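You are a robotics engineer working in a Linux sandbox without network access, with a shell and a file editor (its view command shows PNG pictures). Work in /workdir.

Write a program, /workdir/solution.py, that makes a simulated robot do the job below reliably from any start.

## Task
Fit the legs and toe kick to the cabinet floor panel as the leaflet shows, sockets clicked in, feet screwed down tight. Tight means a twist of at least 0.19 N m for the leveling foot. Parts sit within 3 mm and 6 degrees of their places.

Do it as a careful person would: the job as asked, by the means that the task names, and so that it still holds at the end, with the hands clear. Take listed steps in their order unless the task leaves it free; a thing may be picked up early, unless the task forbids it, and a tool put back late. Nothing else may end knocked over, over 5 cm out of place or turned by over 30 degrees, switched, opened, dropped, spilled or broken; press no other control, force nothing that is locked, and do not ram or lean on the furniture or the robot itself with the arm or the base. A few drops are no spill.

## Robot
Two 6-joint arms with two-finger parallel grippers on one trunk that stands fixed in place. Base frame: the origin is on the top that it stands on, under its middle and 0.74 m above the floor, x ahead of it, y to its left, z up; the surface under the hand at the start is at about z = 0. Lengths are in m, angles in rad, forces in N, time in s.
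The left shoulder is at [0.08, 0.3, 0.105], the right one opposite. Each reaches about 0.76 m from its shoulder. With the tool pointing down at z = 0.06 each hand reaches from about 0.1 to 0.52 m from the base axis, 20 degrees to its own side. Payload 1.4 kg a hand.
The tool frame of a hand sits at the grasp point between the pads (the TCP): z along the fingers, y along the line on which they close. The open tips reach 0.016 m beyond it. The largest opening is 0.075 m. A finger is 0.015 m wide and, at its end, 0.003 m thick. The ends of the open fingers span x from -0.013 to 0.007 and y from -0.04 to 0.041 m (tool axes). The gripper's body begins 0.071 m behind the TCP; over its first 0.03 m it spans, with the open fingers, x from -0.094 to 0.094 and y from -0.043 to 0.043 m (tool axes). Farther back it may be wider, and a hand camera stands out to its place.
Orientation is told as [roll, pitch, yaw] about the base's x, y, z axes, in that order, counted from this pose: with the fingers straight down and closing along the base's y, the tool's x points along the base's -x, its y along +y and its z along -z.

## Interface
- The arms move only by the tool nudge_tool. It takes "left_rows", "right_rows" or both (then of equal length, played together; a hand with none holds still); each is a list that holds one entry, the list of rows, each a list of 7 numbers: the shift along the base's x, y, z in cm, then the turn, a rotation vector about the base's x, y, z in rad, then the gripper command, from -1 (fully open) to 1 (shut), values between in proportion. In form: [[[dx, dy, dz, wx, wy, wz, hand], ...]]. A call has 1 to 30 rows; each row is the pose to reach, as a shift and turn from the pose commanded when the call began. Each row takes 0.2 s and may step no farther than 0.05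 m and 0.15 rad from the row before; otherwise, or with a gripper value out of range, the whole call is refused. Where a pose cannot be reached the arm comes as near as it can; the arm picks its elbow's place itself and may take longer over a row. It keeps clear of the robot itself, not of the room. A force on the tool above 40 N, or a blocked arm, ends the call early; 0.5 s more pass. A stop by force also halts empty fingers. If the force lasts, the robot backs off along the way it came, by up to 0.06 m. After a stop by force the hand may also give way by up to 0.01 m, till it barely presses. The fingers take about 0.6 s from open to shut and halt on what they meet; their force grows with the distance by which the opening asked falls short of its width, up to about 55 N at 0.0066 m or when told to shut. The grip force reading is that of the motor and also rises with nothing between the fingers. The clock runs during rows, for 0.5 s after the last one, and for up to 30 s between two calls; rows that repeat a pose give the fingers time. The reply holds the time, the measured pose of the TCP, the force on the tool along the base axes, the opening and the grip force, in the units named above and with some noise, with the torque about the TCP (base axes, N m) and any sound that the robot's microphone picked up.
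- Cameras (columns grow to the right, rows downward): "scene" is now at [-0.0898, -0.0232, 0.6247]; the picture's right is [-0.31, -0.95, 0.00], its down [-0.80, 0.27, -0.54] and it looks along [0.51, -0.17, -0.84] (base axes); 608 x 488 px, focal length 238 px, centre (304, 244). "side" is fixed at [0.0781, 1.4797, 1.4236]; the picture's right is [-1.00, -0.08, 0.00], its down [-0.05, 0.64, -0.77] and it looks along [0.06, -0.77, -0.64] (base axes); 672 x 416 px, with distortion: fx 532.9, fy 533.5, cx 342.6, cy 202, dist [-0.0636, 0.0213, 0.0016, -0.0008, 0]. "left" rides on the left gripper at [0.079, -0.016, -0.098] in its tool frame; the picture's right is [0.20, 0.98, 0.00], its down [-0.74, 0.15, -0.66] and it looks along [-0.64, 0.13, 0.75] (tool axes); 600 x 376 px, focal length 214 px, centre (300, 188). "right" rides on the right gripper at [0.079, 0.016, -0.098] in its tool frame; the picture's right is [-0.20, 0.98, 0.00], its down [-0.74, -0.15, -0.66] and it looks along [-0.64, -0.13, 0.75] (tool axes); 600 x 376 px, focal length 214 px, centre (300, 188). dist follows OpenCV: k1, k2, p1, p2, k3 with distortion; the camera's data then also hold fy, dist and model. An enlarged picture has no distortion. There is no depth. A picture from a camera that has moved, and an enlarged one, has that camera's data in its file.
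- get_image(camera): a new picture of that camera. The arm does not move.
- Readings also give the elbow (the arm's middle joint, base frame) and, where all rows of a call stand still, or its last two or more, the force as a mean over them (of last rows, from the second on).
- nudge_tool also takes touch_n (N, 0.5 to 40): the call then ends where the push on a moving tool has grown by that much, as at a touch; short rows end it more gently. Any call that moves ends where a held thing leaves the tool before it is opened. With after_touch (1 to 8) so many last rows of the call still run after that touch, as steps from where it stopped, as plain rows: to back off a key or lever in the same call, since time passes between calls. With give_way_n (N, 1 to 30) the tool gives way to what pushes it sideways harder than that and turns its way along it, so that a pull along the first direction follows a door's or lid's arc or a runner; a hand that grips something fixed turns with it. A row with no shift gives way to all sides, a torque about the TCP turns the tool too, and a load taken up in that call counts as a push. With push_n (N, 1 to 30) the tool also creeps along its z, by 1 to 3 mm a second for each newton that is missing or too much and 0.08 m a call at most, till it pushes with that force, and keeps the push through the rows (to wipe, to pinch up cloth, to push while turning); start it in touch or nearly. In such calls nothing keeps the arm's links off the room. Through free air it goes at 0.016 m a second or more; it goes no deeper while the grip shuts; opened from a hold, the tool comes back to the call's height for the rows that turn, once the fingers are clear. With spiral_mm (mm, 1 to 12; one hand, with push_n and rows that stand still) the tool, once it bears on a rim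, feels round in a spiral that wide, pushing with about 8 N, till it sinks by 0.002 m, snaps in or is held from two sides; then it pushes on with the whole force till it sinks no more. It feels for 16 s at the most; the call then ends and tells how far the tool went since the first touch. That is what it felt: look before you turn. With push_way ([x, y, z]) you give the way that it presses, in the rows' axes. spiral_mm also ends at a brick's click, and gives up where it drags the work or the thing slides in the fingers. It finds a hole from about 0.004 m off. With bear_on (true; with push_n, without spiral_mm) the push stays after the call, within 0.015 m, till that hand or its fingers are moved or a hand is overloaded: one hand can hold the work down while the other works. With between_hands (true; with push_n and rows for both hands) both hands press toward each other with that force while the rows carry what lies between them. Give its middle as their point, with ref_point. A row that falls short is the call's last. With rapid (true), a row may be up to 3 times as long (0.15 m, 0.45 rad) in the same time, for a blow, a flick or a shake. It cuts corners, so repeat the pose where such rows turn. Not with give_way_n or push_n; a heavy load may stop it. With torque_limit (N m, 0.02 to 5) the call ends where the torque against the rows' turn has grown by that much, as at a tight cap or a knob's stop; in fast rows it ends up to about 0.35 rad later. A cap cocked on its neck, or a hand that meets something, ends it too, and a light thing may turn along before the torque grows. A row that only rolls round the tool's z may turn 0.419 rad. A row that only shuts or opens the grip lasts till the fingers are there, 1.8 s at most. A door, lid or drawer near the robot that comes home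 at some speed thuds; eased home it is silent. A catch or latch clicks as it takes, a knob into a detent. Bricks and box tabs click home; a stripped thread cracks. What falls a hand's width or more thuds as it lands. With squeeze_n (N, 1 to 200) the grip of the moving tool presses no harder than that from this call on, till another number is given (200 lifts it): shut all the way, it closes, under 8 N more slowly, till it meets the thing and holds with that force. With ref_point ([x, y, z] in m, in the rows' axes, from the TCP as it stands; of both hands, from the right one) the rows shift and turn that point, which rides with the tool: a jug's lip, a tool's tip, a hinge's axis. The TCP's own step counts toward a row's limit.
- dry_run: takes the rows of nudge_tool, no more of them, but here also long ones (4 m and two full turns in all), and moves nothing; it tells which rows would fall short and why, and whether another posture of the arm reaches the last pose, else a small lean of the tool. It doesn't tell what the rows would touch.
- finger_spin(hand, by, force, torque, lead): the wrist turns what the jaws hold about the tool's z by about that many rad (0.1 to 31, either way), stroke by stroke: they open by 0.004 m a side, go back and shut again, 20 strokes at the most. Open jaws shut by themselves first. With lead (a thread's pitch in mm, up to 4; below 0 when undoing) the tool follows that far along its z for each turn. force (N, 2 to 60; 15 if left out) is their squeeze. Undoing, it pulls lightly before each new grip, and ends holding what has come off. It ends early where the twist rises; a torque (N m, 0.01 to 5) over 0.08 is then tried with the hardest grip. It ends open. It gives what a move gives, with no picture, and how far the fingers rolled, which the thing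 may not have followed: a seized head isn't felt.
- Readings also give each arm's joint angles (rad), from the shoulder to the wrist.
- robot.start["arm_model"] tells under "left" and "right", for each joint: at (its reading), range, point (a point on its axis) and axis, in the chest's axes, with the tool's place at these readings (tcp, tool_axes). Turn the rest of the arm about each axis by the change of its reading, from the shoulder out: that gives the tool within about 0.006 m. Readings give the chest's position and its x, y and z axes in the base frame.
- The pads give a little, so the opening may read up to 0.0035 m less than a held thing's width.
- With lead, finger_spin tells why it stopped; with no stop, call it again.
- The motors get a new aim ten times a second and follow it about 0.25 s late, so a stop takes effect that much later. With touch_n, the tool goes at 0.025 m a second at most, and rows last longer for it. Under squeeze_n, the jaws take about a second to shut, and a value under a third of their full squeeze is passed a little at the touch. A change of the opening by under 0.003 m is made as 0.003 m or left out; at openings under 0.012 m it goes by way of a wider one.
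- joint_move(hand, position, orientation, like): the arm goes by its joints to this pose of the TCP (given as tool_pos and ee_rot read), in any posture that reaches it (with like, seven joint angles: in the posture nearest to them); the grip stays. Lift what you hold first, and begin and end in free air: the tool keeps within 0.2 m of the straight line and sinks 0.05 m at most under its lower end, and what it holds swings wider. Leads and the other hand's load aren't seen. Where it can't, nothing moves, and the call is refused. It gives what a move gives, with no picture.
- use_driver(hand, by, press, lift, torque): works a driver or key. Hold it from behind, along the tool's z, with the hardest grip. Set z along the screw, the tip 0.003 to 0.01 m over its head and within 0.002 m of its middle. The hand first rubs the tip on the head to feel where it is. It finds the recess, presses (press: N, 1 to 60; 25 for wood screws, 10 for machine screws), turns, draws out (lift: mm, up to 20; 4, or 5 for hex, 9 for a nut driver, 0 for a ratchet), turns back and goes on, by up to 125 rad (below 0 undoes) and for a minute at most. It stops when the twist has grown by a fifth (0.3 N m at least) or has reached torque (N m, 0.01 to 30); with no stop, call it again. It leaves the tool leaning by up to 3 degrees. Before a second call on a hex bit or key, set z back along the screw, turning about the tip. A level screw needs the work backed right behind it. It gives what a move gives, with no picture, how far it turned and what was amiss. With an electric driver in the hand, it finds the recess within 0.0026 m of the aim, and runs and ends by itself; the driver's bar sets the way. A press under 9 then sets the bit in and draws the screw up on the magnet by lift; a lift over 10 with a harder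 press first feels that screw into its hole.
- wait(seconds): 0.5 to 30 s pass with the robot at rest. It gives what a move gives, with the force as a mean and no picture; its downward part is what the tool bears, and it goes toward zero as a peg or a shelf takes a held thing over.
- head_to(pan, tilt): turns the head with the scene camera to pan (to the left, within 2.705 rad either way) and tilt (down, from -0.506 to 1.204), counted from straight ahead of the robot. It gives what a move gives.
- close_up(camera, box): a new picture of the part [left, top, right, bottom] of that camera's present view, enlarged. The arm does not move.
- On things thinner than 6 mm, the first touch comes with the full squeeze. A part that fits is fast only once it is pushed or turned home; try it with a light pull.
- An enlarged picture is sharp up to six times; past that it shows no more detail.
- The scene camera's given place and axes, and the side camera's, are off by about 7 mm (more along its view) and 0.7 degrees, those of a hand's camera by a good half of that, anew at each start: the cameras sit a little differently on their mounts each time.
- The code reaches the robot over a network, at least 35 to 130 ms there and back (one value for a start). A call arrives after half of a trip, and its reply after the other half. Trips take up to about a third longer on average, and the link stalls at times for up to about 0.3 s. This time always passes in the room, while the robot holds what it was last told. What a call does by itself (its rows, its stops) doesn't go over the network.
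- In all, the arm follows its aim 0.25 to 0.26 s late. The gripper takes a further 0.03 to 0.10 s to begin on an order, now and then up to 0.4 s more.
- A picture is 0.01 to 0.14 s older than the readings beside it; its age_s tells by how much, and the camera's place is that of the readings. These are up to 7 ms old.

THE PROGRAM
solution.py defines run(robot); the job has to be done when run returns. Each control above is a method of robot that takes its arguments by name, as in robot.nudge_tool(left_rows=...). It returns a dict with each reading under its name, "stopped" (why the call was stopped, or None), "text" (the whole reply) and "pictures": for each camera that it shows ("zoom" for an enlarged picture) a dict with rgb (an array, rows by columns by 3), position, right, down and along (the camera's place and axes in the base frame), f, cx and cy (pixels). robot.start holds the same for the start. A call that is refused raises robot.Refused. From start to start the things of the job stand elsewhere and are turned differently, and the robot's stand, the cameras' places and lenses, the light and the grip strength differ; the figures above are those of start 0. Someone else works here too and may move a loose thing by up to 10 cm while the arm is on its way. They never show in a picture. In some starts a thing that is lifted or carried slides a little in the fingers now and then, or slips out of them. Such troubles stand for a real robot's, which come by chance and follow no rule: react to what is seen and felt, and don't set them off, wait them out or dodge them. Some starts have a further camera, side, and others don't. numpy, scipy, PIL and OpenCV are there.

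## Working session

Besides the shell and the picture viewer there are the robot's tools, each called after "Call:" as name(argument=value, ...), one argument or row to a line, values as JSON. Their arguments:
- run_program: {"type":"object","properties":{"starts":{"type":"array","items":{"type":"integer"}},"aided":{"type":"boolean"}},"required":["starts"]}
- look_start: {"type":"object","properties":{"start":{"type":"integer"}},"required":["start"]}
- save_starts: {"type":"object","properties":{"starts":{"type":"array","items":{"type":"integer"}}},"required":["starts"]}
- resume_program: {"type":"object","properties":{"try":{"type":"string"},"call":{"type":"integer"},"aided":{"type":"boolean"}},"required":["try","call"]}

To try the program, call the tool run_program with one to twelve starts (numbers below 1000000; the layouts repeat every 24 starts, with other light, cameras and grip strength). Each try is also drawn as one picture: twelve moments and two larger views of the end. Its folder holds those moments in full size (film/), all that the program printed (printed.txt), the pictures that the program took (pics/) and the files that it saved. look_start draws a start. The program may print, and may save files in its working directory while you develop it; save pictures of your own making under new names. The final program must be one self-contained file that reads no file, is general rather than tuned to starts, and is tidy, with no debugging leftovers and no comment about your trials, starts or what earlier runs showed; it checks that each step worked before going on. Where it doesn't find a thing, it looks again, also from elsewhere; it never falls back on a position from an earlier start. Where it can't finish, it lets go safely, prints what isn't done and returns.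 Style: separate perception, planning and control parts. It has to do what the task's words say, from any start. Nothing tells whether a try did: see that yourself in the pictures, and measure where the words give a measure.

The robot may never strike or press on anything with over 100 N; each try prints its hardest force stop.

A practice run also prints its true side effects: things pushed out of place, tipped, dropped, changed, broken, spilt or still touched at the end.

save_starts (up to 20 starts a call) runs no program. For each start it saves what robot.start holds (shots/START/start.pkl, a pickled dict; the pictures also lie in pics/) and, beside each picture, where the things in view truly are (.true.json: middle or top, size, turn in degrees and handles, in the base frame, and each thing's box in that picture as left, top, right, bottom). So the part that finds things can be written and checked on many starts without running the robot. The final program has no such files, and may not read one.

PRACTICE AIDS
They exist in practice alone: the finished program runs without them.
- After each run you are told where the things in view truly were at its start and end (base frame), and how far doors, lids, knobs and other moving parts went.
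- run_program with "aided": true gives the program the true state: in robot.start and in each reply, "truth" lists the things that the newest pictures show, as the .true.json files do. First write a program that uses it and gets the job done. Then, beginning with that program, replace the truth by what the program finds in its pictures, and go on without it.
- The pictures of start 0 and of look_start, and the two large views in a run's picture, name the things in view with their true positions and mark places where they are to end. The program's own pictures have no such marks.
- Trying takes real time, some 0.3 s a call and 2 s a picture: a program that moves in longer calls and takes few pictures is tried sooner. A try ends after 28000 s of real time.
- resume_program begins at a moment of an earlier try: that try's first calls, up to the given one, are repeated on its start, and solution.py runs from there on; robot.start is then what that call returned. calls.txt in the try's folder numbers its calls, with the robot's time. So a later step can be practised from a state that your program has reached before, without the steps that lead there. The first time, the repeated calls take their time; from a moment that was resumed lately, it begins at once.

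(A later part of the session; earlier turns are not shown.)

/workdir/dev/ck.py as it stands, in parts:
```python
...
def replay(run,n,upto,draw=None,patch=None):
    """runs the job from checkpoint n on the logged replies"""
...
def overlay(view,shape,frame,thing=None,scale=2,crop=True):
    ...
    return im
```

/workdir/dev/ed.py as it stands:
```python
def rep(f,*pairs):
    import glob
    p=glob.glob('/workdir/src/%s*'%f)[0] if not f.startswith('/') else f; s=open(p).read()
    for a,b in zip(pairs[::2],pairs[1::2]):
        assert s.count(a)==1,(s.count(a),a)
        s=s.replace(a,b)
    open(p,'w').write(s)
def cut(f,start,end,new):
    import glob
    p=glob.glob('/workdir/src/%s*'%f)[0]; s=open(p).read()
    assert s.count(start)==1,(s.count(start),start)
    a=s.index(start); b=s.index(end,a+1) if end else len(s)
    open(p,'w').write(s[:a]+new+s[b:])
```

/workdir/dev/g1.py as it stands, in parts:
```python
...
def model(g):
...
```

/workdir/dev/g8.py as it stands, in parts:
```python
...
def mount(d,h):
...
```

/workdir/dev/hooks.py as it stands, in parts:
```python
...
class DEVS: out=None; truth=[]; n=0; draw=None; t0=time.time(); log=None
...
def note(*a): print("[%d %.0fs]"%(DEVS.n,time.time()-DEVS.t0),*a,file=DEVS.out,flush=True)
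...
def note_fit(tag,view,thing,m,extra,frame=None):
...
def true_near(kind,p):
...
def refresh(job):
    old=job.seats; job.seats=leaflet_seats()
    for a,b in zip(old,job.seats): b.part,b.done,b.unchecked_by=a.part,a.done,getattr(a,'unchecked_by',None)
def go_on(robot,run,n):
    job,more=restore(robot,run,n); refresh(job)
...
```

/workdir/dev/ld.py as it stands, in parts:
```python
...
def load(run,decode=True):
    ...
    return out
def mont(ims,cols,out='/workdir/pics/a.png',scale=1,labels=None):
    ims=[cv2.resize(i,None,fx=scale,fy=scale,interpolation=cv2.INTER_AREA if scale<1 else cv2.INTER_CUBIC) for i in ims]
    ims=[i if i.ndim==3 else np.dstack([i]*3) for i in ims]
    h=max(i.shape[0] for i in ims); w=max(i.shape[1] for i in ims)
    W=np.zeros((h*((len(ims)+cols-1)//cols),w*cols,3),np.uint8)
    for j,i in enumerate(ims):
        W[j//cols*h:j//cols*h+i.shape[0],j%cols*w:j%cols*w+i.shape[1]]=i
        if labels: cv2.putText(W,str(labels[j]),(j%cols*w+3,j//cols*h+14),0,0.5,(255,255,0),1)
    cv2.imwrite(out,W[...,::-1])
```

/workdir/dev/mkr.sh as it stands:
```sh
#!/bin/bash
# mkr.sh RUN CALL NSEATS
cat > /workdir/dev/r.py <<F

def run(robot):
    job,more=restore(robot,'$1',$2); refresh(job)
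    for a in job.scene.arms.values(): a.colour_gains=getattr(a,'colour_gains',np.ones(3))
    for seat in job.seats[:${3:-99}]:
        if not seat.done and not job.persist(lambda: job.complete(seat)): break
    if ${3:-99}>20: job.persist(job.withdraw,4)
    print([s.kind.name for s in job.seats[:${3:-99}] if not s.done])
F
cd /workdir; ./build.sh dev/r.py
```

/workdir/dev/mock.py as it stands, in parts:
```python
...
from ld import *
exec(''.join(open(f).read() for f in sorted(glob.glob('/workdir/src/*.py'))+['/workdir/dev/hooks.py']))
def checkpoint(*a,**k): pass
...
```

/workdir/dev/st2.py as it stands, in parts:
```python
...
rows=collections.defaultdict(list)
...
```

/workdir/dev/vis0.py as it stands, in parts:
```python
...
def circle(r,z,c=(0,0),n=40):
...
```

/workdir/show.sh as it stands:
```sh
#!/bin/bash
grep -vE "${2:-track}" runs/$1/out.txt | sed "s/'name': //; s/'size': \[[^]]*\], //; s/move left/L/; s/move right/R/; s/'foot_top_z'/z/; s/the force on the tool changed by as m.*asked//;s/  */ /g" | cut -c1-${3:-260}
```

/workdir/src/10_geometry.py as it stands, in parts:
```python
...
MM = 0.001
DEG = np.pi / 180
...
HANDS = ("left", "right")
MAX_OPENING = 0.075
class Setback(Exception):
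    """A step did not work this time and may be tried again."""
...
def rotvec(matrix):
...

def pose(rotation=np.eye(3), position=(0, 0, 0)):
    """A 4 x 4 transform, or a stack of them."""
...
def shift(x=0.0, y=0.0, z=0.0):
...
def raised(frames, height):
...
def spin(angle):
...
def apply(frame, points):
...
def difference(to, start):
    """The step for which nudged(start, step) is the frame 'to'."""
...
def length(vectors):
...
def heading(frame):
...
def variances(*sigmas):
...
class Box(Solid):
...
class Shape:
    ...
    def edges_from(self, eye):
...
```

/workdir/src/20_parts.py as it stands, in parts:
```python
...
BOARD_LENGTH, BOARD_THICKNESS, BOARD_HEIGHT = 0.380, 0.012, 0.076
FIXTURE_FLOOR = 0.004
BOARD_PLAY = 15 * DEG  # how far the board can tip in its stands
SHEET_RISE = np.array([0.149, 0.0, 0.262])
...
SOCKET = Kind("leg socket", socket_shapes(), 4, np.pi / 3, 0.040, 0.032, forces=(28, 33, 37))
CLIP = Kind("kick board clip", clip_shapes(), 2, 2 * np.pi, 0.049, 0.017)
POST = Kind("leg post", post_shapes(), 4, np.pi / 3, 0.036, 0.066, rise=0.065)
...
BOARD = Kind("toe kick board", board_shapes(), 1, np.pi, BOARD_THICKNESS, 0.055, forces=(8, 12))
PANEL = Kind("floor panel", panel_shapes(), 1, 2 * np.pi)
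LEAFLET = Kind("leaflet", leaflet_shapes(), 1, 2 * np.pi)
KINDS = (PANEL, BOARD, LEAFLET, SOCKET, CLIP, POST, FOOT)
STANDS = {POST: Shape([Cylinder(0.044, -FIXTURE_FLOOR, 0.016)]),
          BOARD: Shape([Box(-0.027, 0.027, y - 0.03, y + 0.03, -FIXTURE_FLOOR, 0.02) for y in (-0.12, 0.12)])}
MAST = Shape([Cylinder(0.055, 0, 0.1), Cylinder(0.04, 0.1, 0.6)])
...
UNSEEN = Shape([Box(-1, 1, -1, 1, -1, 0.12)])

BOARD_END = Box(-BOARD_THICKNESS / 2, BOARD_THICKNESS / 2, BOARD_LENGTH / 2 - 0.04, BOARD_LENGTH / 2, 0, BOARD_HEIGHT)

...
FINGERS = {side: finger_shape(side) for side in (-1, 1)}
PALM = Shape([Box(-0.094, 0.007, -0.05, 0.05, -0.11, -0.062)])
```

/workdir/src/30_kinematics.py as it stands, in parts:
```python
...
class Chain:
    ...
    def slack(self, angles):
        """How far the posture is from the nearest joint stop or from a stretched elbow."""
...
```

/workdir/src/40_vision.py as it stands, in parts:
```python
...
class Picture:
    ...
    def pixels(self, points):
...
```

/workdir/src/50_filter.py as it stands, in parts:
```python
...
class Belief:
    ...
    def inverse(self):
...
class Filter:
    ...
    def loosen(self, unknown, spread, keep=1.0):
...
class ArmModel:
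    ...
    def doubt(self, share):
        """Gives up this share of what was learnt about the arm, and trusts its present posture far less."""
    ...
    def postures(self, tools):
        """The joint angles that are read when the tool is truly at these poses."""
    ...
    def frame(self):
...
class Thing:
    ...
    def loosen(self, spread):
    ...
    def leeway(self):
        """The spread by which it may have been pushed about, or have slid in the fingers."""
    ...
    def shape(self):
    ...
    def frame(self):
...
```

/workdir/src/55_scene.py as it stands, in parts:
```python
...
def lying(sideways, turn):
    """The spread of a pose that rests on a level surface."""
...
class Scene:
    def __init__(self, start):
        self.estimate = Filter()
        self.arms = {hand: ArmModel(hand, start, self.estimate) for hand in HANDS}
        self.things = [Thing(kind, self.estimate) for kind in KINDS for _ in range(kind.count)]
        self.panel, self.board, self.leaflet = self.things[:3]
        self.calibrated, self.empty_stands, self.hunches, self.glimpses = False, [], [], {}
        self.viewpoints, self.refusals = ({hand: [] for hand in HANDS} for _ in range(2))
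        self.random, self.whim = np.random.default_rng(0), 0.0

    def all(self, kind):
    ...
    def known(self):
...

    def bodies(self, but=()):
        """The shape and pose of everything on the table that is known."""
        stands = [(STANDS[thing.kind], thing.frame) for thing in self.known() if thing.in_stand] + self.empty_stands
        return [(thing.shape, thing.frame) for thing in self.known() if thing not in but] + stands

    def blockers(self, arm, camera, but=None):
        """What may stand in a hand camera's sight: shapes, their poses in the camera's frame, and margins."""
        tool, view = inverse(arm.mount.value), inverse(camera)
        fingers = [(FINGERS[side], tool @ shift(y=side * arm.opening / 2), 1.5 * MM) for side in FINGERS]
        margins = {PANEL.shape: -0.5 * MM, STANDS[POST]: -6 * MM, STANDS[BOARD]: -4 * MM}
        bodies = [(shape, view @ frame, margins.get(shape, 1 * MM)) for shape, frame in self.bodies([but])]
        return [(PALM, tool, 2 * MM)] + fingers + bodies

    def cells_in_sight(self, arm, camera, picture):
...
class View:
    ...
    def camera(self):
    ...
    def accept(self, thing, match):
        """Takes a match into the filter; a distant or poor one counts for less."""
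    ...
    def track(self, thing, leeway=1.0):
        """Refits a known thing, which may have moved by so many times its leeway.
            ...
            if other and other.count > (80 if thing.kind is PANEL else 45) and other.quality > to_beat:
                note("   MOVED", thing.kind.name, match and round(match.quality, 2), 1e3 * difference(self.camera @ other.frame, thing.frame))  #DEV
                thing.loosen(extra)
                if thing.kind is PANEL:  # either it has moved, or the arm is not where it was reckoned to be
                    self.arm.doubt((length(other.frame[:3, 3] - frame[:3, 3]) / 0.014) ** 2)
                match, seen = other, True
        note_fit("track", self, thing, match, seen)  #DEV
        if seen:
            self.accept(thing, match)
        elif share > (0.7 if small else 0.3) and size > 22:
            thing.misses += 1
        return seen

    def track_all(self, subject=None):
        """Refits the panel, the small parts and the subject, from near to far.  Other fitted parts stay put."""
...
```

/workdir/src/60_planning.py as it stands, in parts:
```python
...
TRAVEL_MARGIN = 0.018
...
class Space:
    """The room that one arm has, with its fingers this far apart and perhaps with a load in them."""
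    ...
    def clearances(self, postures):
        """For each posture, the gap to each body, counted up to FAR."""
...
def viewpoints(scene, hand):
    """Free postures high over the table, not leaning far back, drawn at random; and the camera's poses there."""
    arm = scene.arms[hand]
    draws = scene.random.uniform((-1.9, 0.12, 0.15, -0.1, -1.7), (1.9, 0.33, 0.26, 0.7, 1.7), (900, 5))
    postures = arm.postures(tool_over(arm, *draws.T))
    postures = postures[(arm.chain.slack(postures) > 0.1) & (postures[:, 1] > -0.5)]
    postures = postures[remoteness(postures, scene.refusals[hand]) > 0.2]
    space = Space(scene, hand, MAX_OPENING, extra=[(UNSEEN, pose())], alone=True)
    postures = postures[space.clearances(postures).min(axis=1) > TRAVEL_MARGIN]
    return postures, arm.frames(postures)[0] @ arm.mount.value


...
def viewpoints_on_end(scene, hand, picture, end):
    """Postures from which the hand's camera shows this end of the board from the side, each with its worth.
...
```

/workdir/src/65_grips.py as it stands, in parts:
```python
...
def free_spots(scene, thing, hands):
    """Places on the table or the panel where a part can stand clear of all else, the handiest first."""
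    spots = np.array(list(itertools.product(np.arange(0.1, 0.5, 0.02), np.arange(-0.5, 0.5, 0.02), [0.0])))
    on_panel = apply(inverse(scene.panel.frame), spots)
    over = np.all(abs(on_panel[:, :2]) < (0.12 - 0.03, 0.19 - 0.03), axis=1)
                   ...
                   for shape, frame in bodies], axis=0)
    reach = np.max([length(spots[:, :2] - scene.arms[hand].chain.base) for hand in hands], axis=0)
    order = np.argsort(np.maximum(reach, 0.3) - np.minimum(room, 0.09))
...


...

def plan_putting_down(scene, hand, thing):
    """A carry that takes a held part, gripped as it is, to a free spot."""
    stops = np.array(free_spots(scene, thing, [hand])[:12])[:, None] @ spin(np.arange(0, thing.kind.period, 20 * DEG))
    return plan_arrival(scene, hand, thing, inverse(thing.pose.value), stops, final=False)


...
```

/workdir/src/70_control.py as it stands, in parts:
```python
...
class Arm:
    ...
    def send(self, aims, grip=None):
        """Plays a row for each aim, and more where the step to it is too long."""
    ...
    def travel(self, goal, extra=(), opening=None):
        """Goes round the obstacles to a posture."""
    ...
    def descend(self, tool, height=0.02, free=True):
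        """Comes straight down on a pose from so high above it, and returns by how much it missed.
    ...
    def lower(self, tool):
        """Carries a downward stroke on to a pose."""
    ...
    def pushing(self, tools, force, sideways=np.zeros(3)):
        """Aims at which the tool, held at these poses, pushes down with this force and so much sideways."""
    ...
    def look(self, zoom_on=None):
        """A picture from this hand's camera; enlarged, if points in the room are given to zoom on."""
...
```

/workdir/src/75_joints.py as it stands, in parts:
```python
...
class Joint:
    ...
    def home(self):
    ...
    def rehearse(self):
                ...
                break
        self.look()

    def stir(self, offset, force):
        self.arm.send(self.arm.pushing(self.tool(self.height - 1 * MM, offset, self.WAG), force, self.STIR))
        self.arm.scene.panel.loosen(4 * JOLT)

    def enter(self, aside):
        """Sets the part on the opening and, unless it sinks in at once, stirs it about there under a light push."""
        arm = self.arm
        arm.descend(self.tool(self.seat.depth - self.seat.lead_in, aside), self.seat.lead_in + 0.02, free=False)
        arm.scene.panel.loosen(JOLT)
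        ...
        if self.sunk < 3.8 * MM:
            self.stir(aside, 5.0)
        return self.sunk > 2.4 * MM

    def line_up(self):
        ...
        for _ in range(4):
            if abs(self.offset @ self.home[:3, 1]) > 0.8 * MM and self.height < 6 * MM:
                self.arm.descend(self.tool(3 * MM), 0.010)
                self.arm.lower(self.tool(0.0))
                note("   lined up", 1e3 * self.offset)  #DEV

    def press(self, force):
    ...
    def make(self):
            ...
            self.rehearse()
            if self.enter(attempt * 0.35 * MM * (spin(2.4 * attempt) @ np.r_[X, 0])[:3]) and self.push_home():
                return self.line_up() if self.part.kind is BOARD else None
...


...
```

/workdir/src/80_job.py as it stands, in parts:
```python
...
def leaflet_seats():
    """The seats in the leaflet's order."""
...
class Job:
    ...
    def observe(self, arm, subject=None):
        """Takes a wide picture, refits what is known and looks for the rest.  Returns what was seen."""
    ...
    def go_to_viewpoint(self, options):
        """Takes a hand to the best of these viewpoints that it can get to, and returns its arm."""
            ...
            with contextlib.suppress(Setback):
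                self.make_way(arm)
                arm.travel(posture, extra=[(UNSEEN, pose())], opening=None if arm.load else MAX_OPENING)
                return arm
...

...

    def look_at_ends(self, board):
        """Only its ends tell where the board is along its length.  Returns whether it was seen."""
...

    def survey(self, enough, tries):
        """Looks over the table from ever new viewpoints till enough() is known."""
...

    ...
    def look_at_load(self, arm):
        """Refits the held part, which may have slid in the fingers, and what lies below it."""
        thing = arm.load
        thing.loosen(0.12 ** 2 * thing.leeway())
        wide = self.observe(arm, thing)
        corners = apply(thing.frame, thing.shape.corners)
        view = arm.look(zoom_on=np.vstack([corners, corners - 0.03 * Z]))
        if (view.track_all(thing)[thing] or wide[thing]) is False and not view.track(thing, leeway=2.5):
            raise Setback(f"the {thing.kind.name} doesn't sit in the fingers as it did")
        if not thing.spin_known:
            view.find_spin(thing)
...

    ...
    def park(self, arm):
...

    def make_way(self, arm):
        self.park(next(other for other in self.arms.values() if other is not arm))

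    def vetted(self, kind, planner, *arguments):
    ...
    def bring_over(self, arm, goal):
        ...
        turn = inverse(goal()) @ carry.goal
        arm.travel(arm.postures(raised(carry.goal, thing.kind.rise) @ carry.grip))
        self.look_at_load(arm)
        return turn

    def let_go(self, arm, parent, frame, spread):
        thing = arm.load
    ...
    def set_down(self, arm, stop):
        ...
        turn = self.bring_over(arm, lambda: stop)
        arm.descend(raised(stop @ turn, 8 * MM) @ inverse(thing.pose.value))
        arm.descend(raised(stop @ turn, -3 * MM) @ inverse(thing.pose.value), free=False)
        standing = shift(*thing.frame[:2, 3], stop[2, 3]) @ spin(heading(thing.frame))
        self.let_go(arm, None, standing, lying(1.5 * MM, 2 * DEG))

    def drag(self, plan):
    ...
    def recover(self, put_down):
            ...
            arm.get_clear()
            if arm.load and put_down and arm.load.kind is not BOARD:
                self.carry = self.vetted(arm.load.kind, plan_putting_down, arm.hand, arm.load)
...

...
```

```bash
cd /workdir/dev; cat >> st2.py <<'E'
if len(sys.argv)==1:
    print('----')
    g=collections.defaultdict(list)
    for run,hand,lean,seq in rows['kick board clip']:
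        k=(hand,)+tuple(np.round(np.array(lean.split(),float)).astype(int))
        k=(hand,int(np.round(k[3]/40)*40))
        ats=[e[1] for e in seq if e[0]=='at']; ps=[e[2] for e in seq if e[0]=='push']
        if ps and ps[-1][2]<4: g[k].append(np.r_[ats[0][:3],ats[-1][:3],ps[-1]])
    np.set_printoptions(precision=1,suppress=True,linewidth=200)
    for k in sorted(g): print(k,len(g[k]),np.mean(g[k],0),np.std(g[k],0))
E
python st2.py | sed -n '/----/,$p'; cd ..; ./show.sh 050_start116 | grep -A75 "CARRY right kick" | grep -E "at |pushed|CARRY|FITTED" | head -20
```

```text
----
('left', -160) 1 [-0.1 -1.2 -1.4 -1.8  1.5 -2.5 -1.1  1.4 -0.9  2.4  1.5 -0.9] [0. 0. 0. 0. 0. 0. 0. 0. 0. 0. 0. 0.]
('left', -40) 13 [ -0.   -0.2  -0.8   0.1   1.  -12.5   0.6   0.2  -0.3   1.3  -0.3   3.1] [1.  0.6 0.8 0.7 0.4 1.6 0.6 0.5 0.6 2.5 2.6 2.2]
('left', 0) 47 [ -0.3   0.1  -1.3   0.1   1.3 -12.4   0.6   0.6  -0.6   2.1  -1.9   2.7] [0.7 0.7 1.4 0.8 0.7 3.3 0.8 0.7 0.5 3.8 6.8 1.8]
('right', 0) 50 [ 0.2 -0.  -0.9  0.1  0.2 -6.9  0.4  0.3 -0.   1.4 -2.1  1.5] [0.8 0.5 0.8 0.6 0.8 1.1 0.4 0.6 0.4 2.4 2.7 2.4]
('right', 40) 3 [ 0.9 -0.5 -2.1 -0.2 -0.5 -6.   1.2  0.3 -0.1 -0.7 -0.6  1.4] [0.3 0.5 0.6 0.2 0.5 1.2 0.3 0.7 0.2 2.1 1.  2.4]
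('right', 160) 1 [-0.6  0.8 -1.1 -2.8  2.1 -7.  -1.8  0.8 -1.   6.4  6.9  0.2] [0. 0. 0. 0. 0. 0. 0. 0. 0. 0. 0. 0.]
[182 429s] CARRY right kick board clip [ 0.35 0.11 -0. ] [ 0.3 -0.08 0.02] True 8.122167114939579 [-26.1 6.99 148.02]
[203 464s] at [ 0.12 -0.94 -2.42 2.16 -0.48 2.53]
[204 466s] at [-1.32 -0.17 -3.21 5.62 5.48 0.42]
[205 474s] at [-1.02 -0.36 -3.09 1.36 5.59 0.18]
[209 483s] pushed 12 [ 0.72 -1.48 20.02 -0.44 -39.71 2.96] 
[211 485s] at [ 0.81 -1.68 -2.92 30.68 6.6 -5.64]
[216 503s] pushed 20 [ 1.34 -1.09 20.26 6.56 -46.49 -3.53] 
[218 504s] at [ 0.68 -0.98 -3.01 73.49 32.84 -28.08]
[219 513s] at [ 0.81 -0.25 -2.71 3.97 0.46 -2.18]
[226 526s] at [-0.2 0.39 -2.09 3.08 -0.77 -0.17]
[227 528s] at [-0.62 -0.18 -3.38 4.59 4.03 -3.75]
[228 538s] at [ 0.65 0.55 -3.29 1.96 1.1 3.88]
[232 548s] pushed 12 [ 9.75 -2.6 20.37 -15.71 -55.5 13.13] 
[234 550s] at [ 10.01 -3.45 -2.63 10.78 -18.58 -7.84]
[241 561s] at [ 0.2 -0.73 -1.78 -3.18 -3.36 -2.71]
[242 563s] at [-0.5 -0.45 -2.79 0.64 4.81 -2.85]
[243 572s] at [ 0.35 -0.85 -3.22 4.25 -1.13 2.14]
[247 582s] pushed 12 [ 11.25 -1.74 20.25 -13.34 -57.58 8.54] 
[249 584s] at [ 11.39 -2.75 -2.86 17.99 -6.63 -10.9 ]
[292 678s] CARRY right kick board clip [ 0.28 -0.24 0.02] [ 0.3 -0.09 0.02] True 6.629115840171105 [-26.1 6.99 148.02]
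```

```bash
cd /workdir/dev; cat > t20.py <<'E'
from ck import *
ims=[]
def draw(tag,view,thing,m,extra):
    if thing.kind is CLIP and thing.held and view.picture.focal>300 and m: 
        ims.append(overlay(view,thing.shape,m.frame,thing,scale=2)); print(DEVS.n,m.quality,m.frame[:3,3],thing.pose.value[:3,3])
import io,contextlib
for run,n,upto in (('053_start137',242,262),('053_start137',377,397)):
    k=len(ims)
    job=replay(run,n,upto,draw)
    ims[k:]=ims[-1:]
h=max(i.shape[0] for i in ims)
cv2.imwrite('/workdir/pics/a.png',np.hstack([np.pad(i,((0,h-i.shape[0]),(0,0),(0,0))) for i in ims])[:,:,::-1])
E
python t20.py | grep -v "^\[" | tail
```

```text
257 0.7995149504822949 [ 0.   -0.01  0.14] [-0.01  0.    0.02]
261 0.7806327617047025 [ 0.   -0.01  0.14] [-0.01  0.    0.02]
392 0.7959597391354635 [ 0.01 -0.03  0.14] [0.   0.   0.02]
396 0.7751782593856401 [ 0.01 -0.03  0.14] [0.   0.   0.02]
```

View /workdir/pics/a.png

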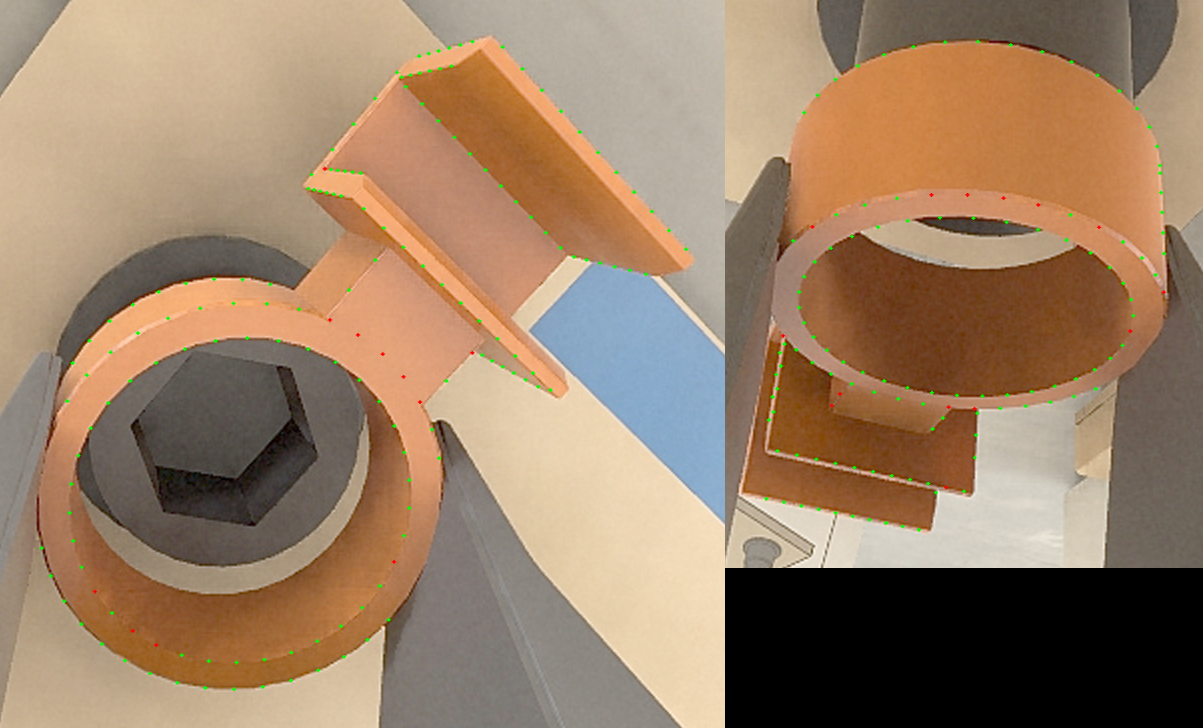

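```bash
cd /workdir/dev; cat > t20.py <<'E'
from ck import *
ims=[]
def draw(tag,view,thing,m,extra):
    if thing.kind is CLIP and thing.held and m: 
        sc=view.scene
        s=min(sc.all(SOCKET),key=lambda t:length(t.frame[:3,3]-thing.frame[:3,3]))
        print(DEVS.n,'socket on panel',1e3*s.pose.value[:3,3], 'panel',1e3*sc.panel.frame[:3,3])
        k=2 if view.picture.focal>300 else 2
        im=cv2.resize((255*(view.picture.rgb/255)**.55).astype(np.uint8),None,fx=k,fy=k,interpolation=cv2.INTER_CUBIC)
        for t,c in ((s,(0,255,0)),(sc.panel,(255,0,0))):
            f=inverse(view.camera)@t.frame; e=t.shape.edges_from(inverse(f)[:3,3]); px=view.picture.pixels(apply(f,e[:,:3]))
            for p in px:
                if abs(p).max()<3000: cv2.circle(im,tuple(np.round(((p+.5)*k-.5)*16).astype(int)),22,c,-1,cv2.LINE_AA,4)
        ims.append(im[:,250:1050])
job=replay('053_start137',242,262,draw)
cv2.imwrite('/workdir/pics/a.png',np.hstack(ims[-2:])[:,:,::-1])
E
python t20.py | grep -E "socket on|panel" | tail -20 | cut -c1-200
```

```text
[256 2s]     track floor panel q 0.91 n 254 s 9.7 d 0.28 [ 300 -169   -1] True 
256 socket on panel [ 55.24 135.3    7.74] panel [ 300.02 -171.24    0.33]
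[257 2s]     track floor panel q 0.93 n 123 s 2.0 d 0.28 [ 300 -171    1] True 
257 socket on panel [ 55.25 135.29   7.73] panel [ 299.92 -171.11    0.4 ]
[260 2s]    MOVED floor panel 0.9 [ 2.66  0.57  0.02 -1.02 -1.24  4.27]
[260 2s]     track floor panel q 0.91 n 255 s 0.8 d 0.27 [ 303 -171    0] True 
260 socket on panel [ 55.25 135.29   7.73] panel [ 302.39 -170.48    0.39]
[261 2s]     track floor panel q 0.91 n 98 s 0.8 d 0.27 [ 302 -171    0] True 
261 socket on panel [ 55.25 135.29   7.73] panel [ 302.15 -170.51    0.4 ]
```

View /workdir/pics/a.png

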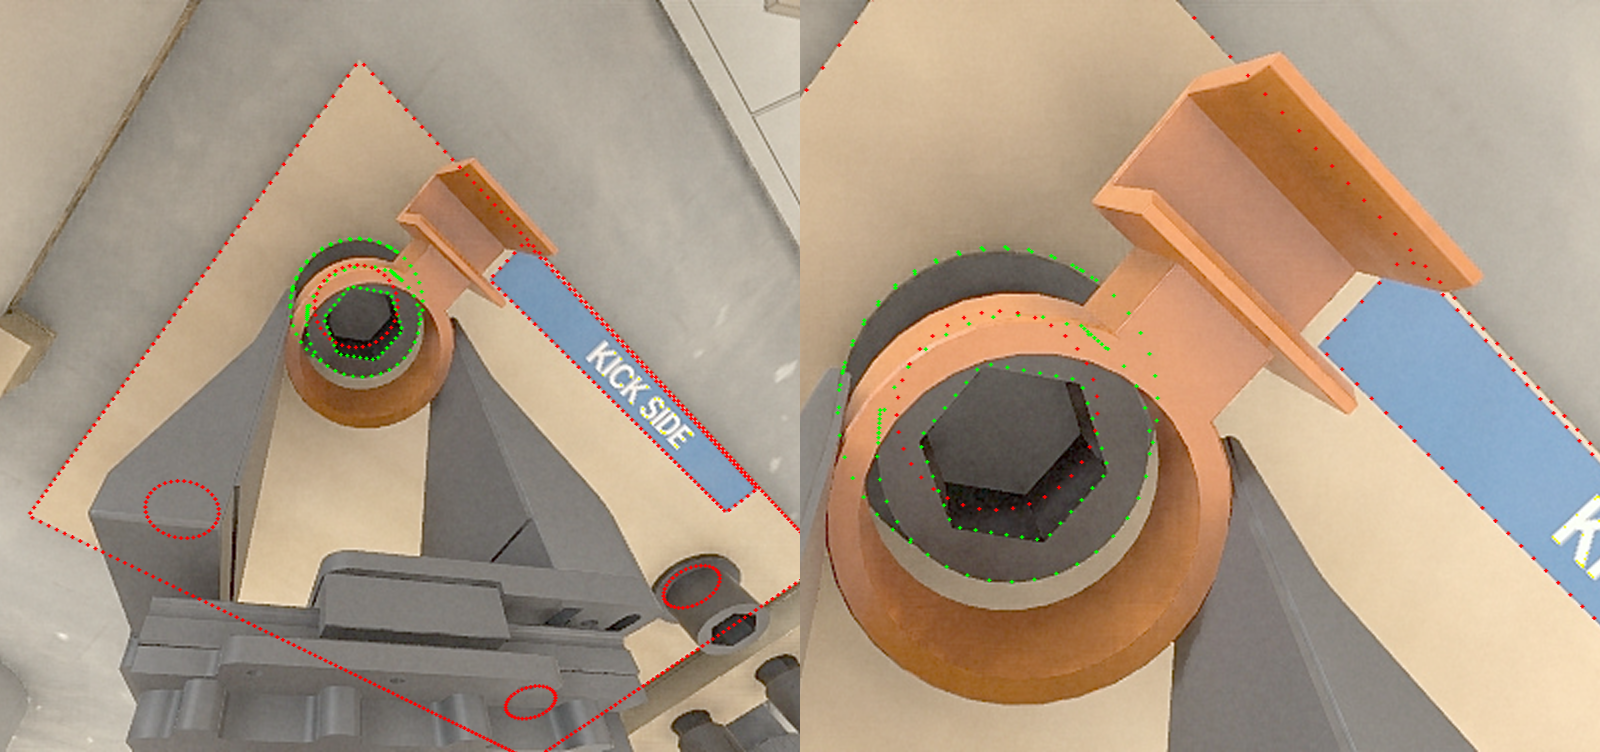

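```bash
cd /workdir/dev; ../show.sh 2>/dev/null; cd ..; ./show.sh 053_start137 | grep -E "^\[2(5[4-9]|6[0-9]) " | grep " L " | cut -c1-190; cd dev; cat > t21.py <<'E'
from ck import *
job=replay('053_start137',242,264)
sc=job.scene; arm=job.arms['left']
sp=Space(sc,'left',0.048,but=[arm.load])
names={id(k.shape):k.name for k in KINDS}
for h in (0,-0.01,-0.022):
    P=arm.model.postures(raised(arm.model.frame,np.array([h])))
    g=sp.clearances(P)[0]
    print('R',h,np.round(P[0],2),arm.chain.slack(P),[(names.get(id(b[0]),i),round(1e3*x,1)) for i,(b,x) in enumerate(zip(sp.bodies,g)) if x<0.03],g[-2:])
print('R',sc.leaflet.frame[:3,3],heading(sc.leaflet.frame)/DEG)
E
python t21.py | grep "^R"; grep -h "leaflet" ../runs/053_start137/printed.txt | head -3; ls ../runs/053_start137/film
```

```text
[254 655s] L t 464.6 tool [476.6 30.1 145.1] lead [-133 -251 260 191 -85 -505] F [-6.4, 7.3, -4.5] T [0.03, 0.08, -0.08] w 0.0478 
[255 657s] L t 466.2 tool [357.7 -33.3 92.1] lead [-285 -112 37 -334 4 107] F [-4.5, 10.0, -3.7] T [-0.11, -0.12, 0.04] w 0.0478 
[258 663s] L t 469.8 tool [356.8 -34.7 74.8] lead [ 4 17 -86 77 8 13] F [0.0, -1.6, 2.3] T [0.08, 0.0, 0.0] w 0.0478 
[259 666s] L t 473.0 tool [357.6 -35.4 76.1] lead [ 2 9 9 -11 2 -1] F [-0.2, -1.6, 1.9] T [0.08, 0.03, 0.0] w 0.0478 
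[262 672s] L t 476.6 tool [358.4 -34.9 67.2] lead [ 2 9 -28 26 -3 -2] F [1.1, -1.8, 1.6] T [0.09, 0.03, 0.01] w 0.0478 
[263 674s] L t 477.9 tool [357.2 -35.5 66. ] lead [ -2 12 3 -13 6 -3] F [0.9, -2.0, 6.1] T [-0.05, 0.16, -0.01] w 0.0478 
[264 683s] L t 483.3 tool [356.3 -33.4 66. ] lead [ -1 27 19 -13 -42 -11] F [1.2, -3.2, 6.9] T [-0.01, 0.0, 0.03] w 0.0478 
[265 685s] L t 484.7 tool [358.4 -32.9 65.6] lead [ -9 35 -10 16 -77 -10] F [-0.8, -6.1, 10.9] T [-0.03, 0.32, -0.03] w 0.0478 
[266 689s] L t 486.9 tool [357.3 -32.7 63.5] lead [ -7 44 13 -46 -23 -7] F [-1.7, -2.0, 19.0] T [-0.09, 0.17, -0.03] w 0.0478 
[267 691s] L t 488.1 tool [358.1 -32.6 64.6] lead [ -8 97 47 -34 -139 -6] F [-1.8, 0.9, 8.5] T [-0.05, 0.02, 0.0] w 0.0478 
[268 693s] L t 489.1 tool [358.6 -32.4 65.7] lead [ -8 55 14 -28 -60 -5] F [0.2, -3.4, 8.3] T [0.0, 0.27, 0.05] w 0.0478 
R 0 [ 1.04  0.67  1.25  1.24  1.89 -1.56] [0.3] [('floor panel', np.float64(28.6)), ('leg socket', np.float64(2.4))] [0.05 0.05]
R -0.01 [ 1.04  0.68  1.28  1.2   1.89 -1.56] [0.33] [('floor panel', np.float64(18.6)), ('leg socket', np.float64(0.7))] [0.05 0.05]
R -0.022 [ 1.04  0.68  1.31  1.16  1.89 -1.56] [0.37] [(0, np.float64(25.3)), ('floor panel', np.float64(6.6)), ('leg socket', np.float64(0.7)), ('leg socket', np.float64(23.4))] [0.05 0.05]
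R [ 0.51 -0.21  0.  ] -3.2480572246247963
00_0s.png
01_40s.png
02_94s.png
03_139s.png
04_227s.png
05_326s.png
06_509s.png
07_706s.png
08_876s.png
09_1034s.png
10_1279s.png
11_1478s.png
```

```bash
cd /workdir; cp -r src src_bak_7; head -32 src/10_geometry.py; cd dev; cat > e1.py <<'E'
from ed import *
rep('55','''        self.calibrated, self.empty_stands, self.hunches, self.glimpses = False, [], [], {}
''','''        self.calibrated, self.empty_stands, self.hunches, self.glimpses = False, [], [], {}
        self.footholds = [arm.chain.base for arm in self.arms.values()]
''',
'''    def bodies(self, but=()):
''','''    def is_table(self, points):
        """Which points surely lie on the table: those between the places where something has stood."""
        sides = ConvexHull(self.footholds).equations
        return np.all(points[:, :2] @ sides[:, :2].T + sides[:, 2] < 0, axis=1)

    def bodies(self, but=()):
''',
'''        tool, view = inverse(arm.mount.value), inverse(camera)
        fingers = [(FINGERS[side], tool @ shift(y=side * arm.opening / 2), 1.5 * MM) for side in FINGERS]
        margins = {PANEL.shape: -0.5 * MM, STANDS[POST]: -6 * MM, STANDS[BOARD]: -4 * MM}
        bodies = [(shape, view @ frame, margins.get(shape, 1 * MM)) for shape, frame in self.bodies([but])]
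        return [(PALM, tool, 2 * MM)] + fingers + bodies
''','''        view, hands = inverse(camera), [(arm, inverse(arm.mount.value))]
        if self.board.held and self.board.parent is not arm:
            hands.append((self.board.parent, view @ self.board.parent.frame))
        fingers = [(FINGERS[side], tool @ shift(y=side * owner.opening / 2), 1.5 * MM)
                   for owner, tool in hands for side in FINGERS]
        margins = {PANEL.shape: -0.5 * MM, STANDS[POST]: -6 * MM, STANDS[BOARD]: -4 * MM}
        bodies = [(shape, view @ frame, margins.get(shape, 1 * MM)) for shape, frame in self.bodies([but])]
        return [(PALM, tool, 2 * MM) for _, tool in hands] + fingers + bodies
''',
'''        self.accept(thing, match)
        note_fit("FOUND"''','''        self.accept(thing, match)
        self.scene.footholds.append(thing.frame[:2, 3])
        note_fit("FOUND"''')
rep('60','''    space = Space(scene, hand, MAX_OPENING, extra=[(UNSEEN, pose())], alone=True)
    postures = postures[space.clearances(postures).min(axis=1) > TRAVEL_MARGIN]
''','''    gaps = Space(scene, hand, MAX_OPENING, extra=[(UNSEEN, pose())], alone=not scene.board.held).clearances(postures)
    postures = postures[(gaps.min(axis=1) > TRAVEL_MARGIN) & (gaps[:, -1] > 0.04 * scene.board.held)]
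''')
rep('65','''    reach = np.max([length(spots''','''    room *= over | scene.is_table(spots)
    reach = np.max([length(spots''',
'''    """A carry that takes a held part, gripped as it is, to a free spot."""
    stops = np.array(free_spots(scene, thing, [hand])[:12])[:, None] @ spin(np.arange(0, thing.kind.period, 20 * DEG))
''','''    """A carry that takes a held part, gripped as it is, to a free spot; or the board back to its stands."""
    if thing.kind is BOARD:
        stops = [standing(frame, FIXTURE_FLOOR) for shape, frame in scene.empty_stands if shape is STANDS[BOARD]]
    else:
        turns = spin(np.arange(0, thing.kind.period, 20 * DEG))
        stops = [spot @ turns for spot in free_spots(scene, thing, [hand])[:12]]
''',
'''def plan_putting_down(''','''def standing(frame, floor):
    return shift(*frame[:2, 3], floor) @ spin(heading(frame))


def plan_putting_down(''')
rep('75','''    def stir(self, offset, force):
        self.arm.send(self.arm.pushing(self.tool(self.height - 1 * MM, offset, self.WAG), force, self.STIR))
''','''    def stir(self, offset, force, width=1.0):
        self.arm.send(self.arm.pushing(self.tool(self.height - 1 * MM, offset, self.WAG), force, width * self.STIR))
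''',
'''    def enter(self, aside):
        """Sets the part on the opening and, unless it sinks in at once, stirs it about there under a light push."""
        arm = self.arm
''','''    def enter(self, attempt):
        """Sets the part on the opening and, unless it sinks in at once, stirs it about there under a light push.

        Each attempt aims a little elsewhere and stirs wider.
        """
        arm, aside = self.arm, attempt * 0.35 * MM * spin(2.4 * attempt)[:3, 0]
''',
"self.stir(aside, 5.0)","self.stir(aside, 5.0, 1 + 0.25 * attempt)",
"self.enter(attempt * 0.35 * MM * (spin(2.4 * attempt) @ np.r_[X, 0])[:3])","self.enter(attempt)",
'''            if abs(self.offset @ self.home[:3, 1]) > 0.8 * MM and self.height < 6 * MM:
                self.arm.descend(self.tool(3 * MM), 0.010)
                self.arm.lower(self.tool(0.0))
                note("   lined up", 1e3 * self.offset)  #DEV
''','''            self.look()
            note("   lined up", 1e3 * difference(self.part.frame, self.home), true_near(BOARD, self.home[:3, 3]))  #DEV
            if abs(self.offset @ self.home[:3, 1]) < 0.8 * MM or self.height > 6 * MM:
                return
            self.arm.descend(self.tool(3 * MM), 0.010)
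            self.arm.lower(self.tool(0.0))
''')
rep('80','''                self.make_way(arm)
                arm.travel(posture, extra''','''                if not self.scene.board.held:
                    self.make_way(arm)
                arm.travel(posture, extra''')
cut('80','    def look_at_ends(','    def survey(','''    def look_at_end(self, arm, board):
        """Refits the board from where the hand is, and then by its nearer end.  Returns whether it was seen."""
        seen = self.observe(arm, board)
        marks = [shown for thing, shown in seen.items() if thing.kind in (PANEL, POST)]
        if False in marks and True not in marks:
            arm.model.doubt(0.5)
            seen = self.observe(arm, board)
        if not board.known or board.held and not (seen[board] or arm.look().track(board, leeway=2.5)):
            return False
        ends = apply(board.frame @ spin(ENDS), BOARD_END.corners)
        nearer = ends[length(ends[:, 0] - arm.model.camera().frame[:3, 3]).argmin()]
        return arm.look(zoom_on=nearer).track_all(board)[board]

    def look_at_ends(self, board):
        """Only its ends tell where the board is along its length.  Returns whether it was seen."""
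        along, seen = np.r_[board.pose.value[:3, 1], 0, 0, 0], []
        board.loosen(np.outer(along, along) * (4 * MM) ** 2)
        for end in board.frame @ spin(ENDS):
            options = [option for hand in HANDS for option in viewpoints_on_end(self.scene, hand, self.picture, end)]
            if options and board.known:
                seen.append(self.look_at_end(self.go_to_viewpoint(options), board))
        return board.known and any(seen)

''')
rep('80','''        thing.loosen(0.12 ** 2 * thing.leeway())
        wide = self.observe(arm, thing)
''','''        thing.loosen(0.12 ** 2 * thing.leeway())
        if thing.kind is BOARD:
            thing.loosen(variances(3 * MM, 0, 3 * MM, 0, 1.5 * DEG, 0))
        aside = thing.kind is BOARD and self.look_at_end(self.other(arm), thing)
        note("   aside", aside, 1e3 * thing.pose.value[:3, 3], rotvec(thing.pose.value[:3, :3])) if thing.kind is BOARD else 0  #DEV
        wide = self.observe(arm, thing)
''',
'''        if (view.track_all(thing)[thing] or wide[thing]) is False and''','''        if (view.track_all(thing)[thing] or aside or wide[thing]) is False and''',
'''    def make_way(self, arm):
        self.park(next(other for other in self.arms.values() if other is not arm))
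''','''    def other(self, arm):
        return next(other for other in self.arms.values() if other is not arm)

    def make_way(self, arm):
        self.park(self.other(arm))

    def stand_by(self, arm):
        """The hand that holds the board sees it edge-on, so this one goes to where it sees it from the side."""
        ends = self.scene.board.frame @ spin(ENDS)
        with contextlib.suppress(Setback):
            self.go_to_viewpoint(option for end in ends
                                 for option in viewpoints_on_end(self.scene, arm.hand, self.picture, end))
''',
'''@ carry.grip))
        self.look_at_load(arm)
''','''@ carry.grip))
        if thing.kind is BOARD:
            self.stand_by(self.other(arm))
        self.look_at_load(arm)
''',
'''        arm.descend(raised(stop @ turn, 8 * MM) @ inverse(thing.pose.value))
        arm.descend(raised(stop @ turn, -3 * MM) @ inverse(thing.pose.value), free=False)
        standing = shift(*thing.frame[:2, 3], stop[2, 3]) @ spin(heading(thing.frame))
        self.let_go(arm, None, standing, lying(1.5 * MM, 2 * DEG))
''','''        depth = STAND_DEPTH if thing.kind is BOARD else 0.0
        for _ in range(3 if depth else 1):
            arm.descend(raised(stop @ turn, depth + 8 * MM) @ inverse(thing.pose.value))
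        arm.descend(raised(stop @ turn, -3 * MM) @ inverse(thing.pose.value), depth + 0.02, free=False)
        if depth and thing.frame[2, 3] - stop[2, 3] > depth / 2:
            raise Setback(f"the {thing.kind.name} doesn't go into its stands")
        self.let_go(arm, None, standing(thing.frame, stop[2, 3]), lying(1.5 * MM, 2 * DEG))
''',
"if arm.load and put_down and arm.load.kind is not BOARD:","if arm.load and put_down:")
rep('20','FIXTURE_FLOOR = 0.004\n','FIXTURE_FLOOR, STAND_DEPTH = 0.004, 0.020\n',
'y + 0.03, -FIXTURE_FLOOR, 0.02)','y + 0.03, -FIXTURE_FLOOR, STAND_DEPTH)',
'BOARD_END = Box(','ENDS = np.array([0, np.pi])\nBOARD_END = Box(')
rep('/workdir/dev/hooks.py','''    old=job.seats; job.seats=leaflet_seats()
''','''    old=job.seats; job.seats=leaflet_seats()
    if not hasattr(job.scene,'footholds'): job.scene.footholds=[a.chain.base for a in job.scene.arms.values()]+[h[1][:2] for h in job.scene.hunches if h[0] in (PANEL,BOARD,LEAFLET)]+[t.frame[:2,3] for t in job.scene.known()]
''')
E
python e1.py; cd ..; dev/mkr.sh 053_start141 377 11; awk 'length>120 && !/#DEV/' src/*.py
```

```text
"""Fit sockets, clips, posts, toe kick and feet to a cabinet floor panel, in the leaflet's order.

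Perception fits edge models of the parts to the hand cameras' pictures and feeds one Kalman filter
that holds the parts' poses and each arm's calibration.  Planning picks grips, hand-overs and paths.
Control moves the arms and makes each joint by sight and feel.
"""
import contextlib
import functools
import itertools
import re

import cv2
import numpy as np
from scipy.sparse.csgraph import dijkstra
from scipy.spatial import ConvexHull
from scipy.spatial.transform import Rotation

MM = 0.001
DEG = np.pi / 180
X, Y, Z = np.eye(3)
TOOL_DOWN = np.diag([-1.0, 1.0, -1.0])
HANDS = ("left", "right")
MAX_OPENING = 0.075


class Setback(Exception):
    """A step did not work this time and may be tried again."""


class DeadEnd(Setback):
    """There is no plan, or the grip that the part is held with leads nowhere."""

2607 solution.py
```

Call:
resume_program(
  try="runs/053_start141",
  call=377,
  aided=true,
)

```text
start 141: the program ran to its end; ended at 886 s after 198 calls; force stops 0; side effects: none; picture: runs/054_start141/film.png
truly, at the start (base frame, m): leg post middle [0.21, -0.425, 0.057], turned -90.0 degrees; leg post middle [0.28, -0.425, 0.057], turned -90.0 degrees; leg post middle [0.35, -0.425, 0.057], turned -90.0 degrees; leg post middle [0.42, -0.425, 0.057], turned -90.0 degrees; kick board clip middle [0.385, 0.166, 0.015], turned -123.0 degrees; kick board clip middle [0.386, 0.273, 0.015], turned -110.0 degrees; toe kick board middle [0.365, 0.08, 0.042], turned 0.0 degrees; leg socket middle [0.124, 0.049, 0.019], turned -74.0 degrees; leveling foot middle [0.121, -0.454, 0.02], turned -79.0 degrees; leg socket middle [0.174, 0.184, 0.019], turned -100.0 degrees; leveling foot middle [0.098, -0.595, 0.02], turned -83.0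 degrees; leg socket middle [0.288, 0.16, 0.019], turned -79.0 degrees; leveling foot middle [0.389, -0.535, 0.02], turned -53.0 degrees; leg socket middle [0.289, 0.272, 0.019], turned -29.0 degrees; leveling foot middle [0.223, -0.539, 0.02], turned -43.0 degrees; cabinet floor panel middle [0.3, -0.17, 0.009], turned -90.0 degrees
truly, at the end (base frame, m): leg post middle [0.225, -0.305, 0.075], turned -91.0 degrees; leg post middle [0.225, -0.035, 0.075], turned -32.0 degrees; leg post middle [0.355, -0.305, 0.075], turned -90.0 degrees; leg post middle [0.355, -0.035, 0.075], turned -31.0 degrees; kick board clip middle [0.37, -0.305, 0.038], turned -90.0 degrees; kick board clip middle [0.37, -0.035, 0.038], turned -90.0 degrees; toe kick board middle [0.399, -0.17, 0.062], turned 90.0 degrees; leg socket middle [0.355, -0.305, 0.027], turned -150.0 degrees; leg socket middle [0.225, -0.305, 0.027], turned -31.0 degrees; leg socket middle [0.225, -0.035, 0.027], turned -91.0 degrees; leveling foot middle [0.389, -0.535, 0.02], turned -53.0 degrees; leg socket middle [0.355, -0.035, 0.027], turned -91.0 degrees; leveling foot middle [0.223, -0.539, 0.02], turned -43.0 degrees; cabinet base leaflet middle [0.58, -0.226, 0.133], turned -89.0 degrees; cabinet floor panel middle [0.3, -0.17, 0.009], turned -90.0 degrees
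Setback: the toe kick board doesn't sit in its place
Setback: the toe kick board doesn't sit in its place
[]
```

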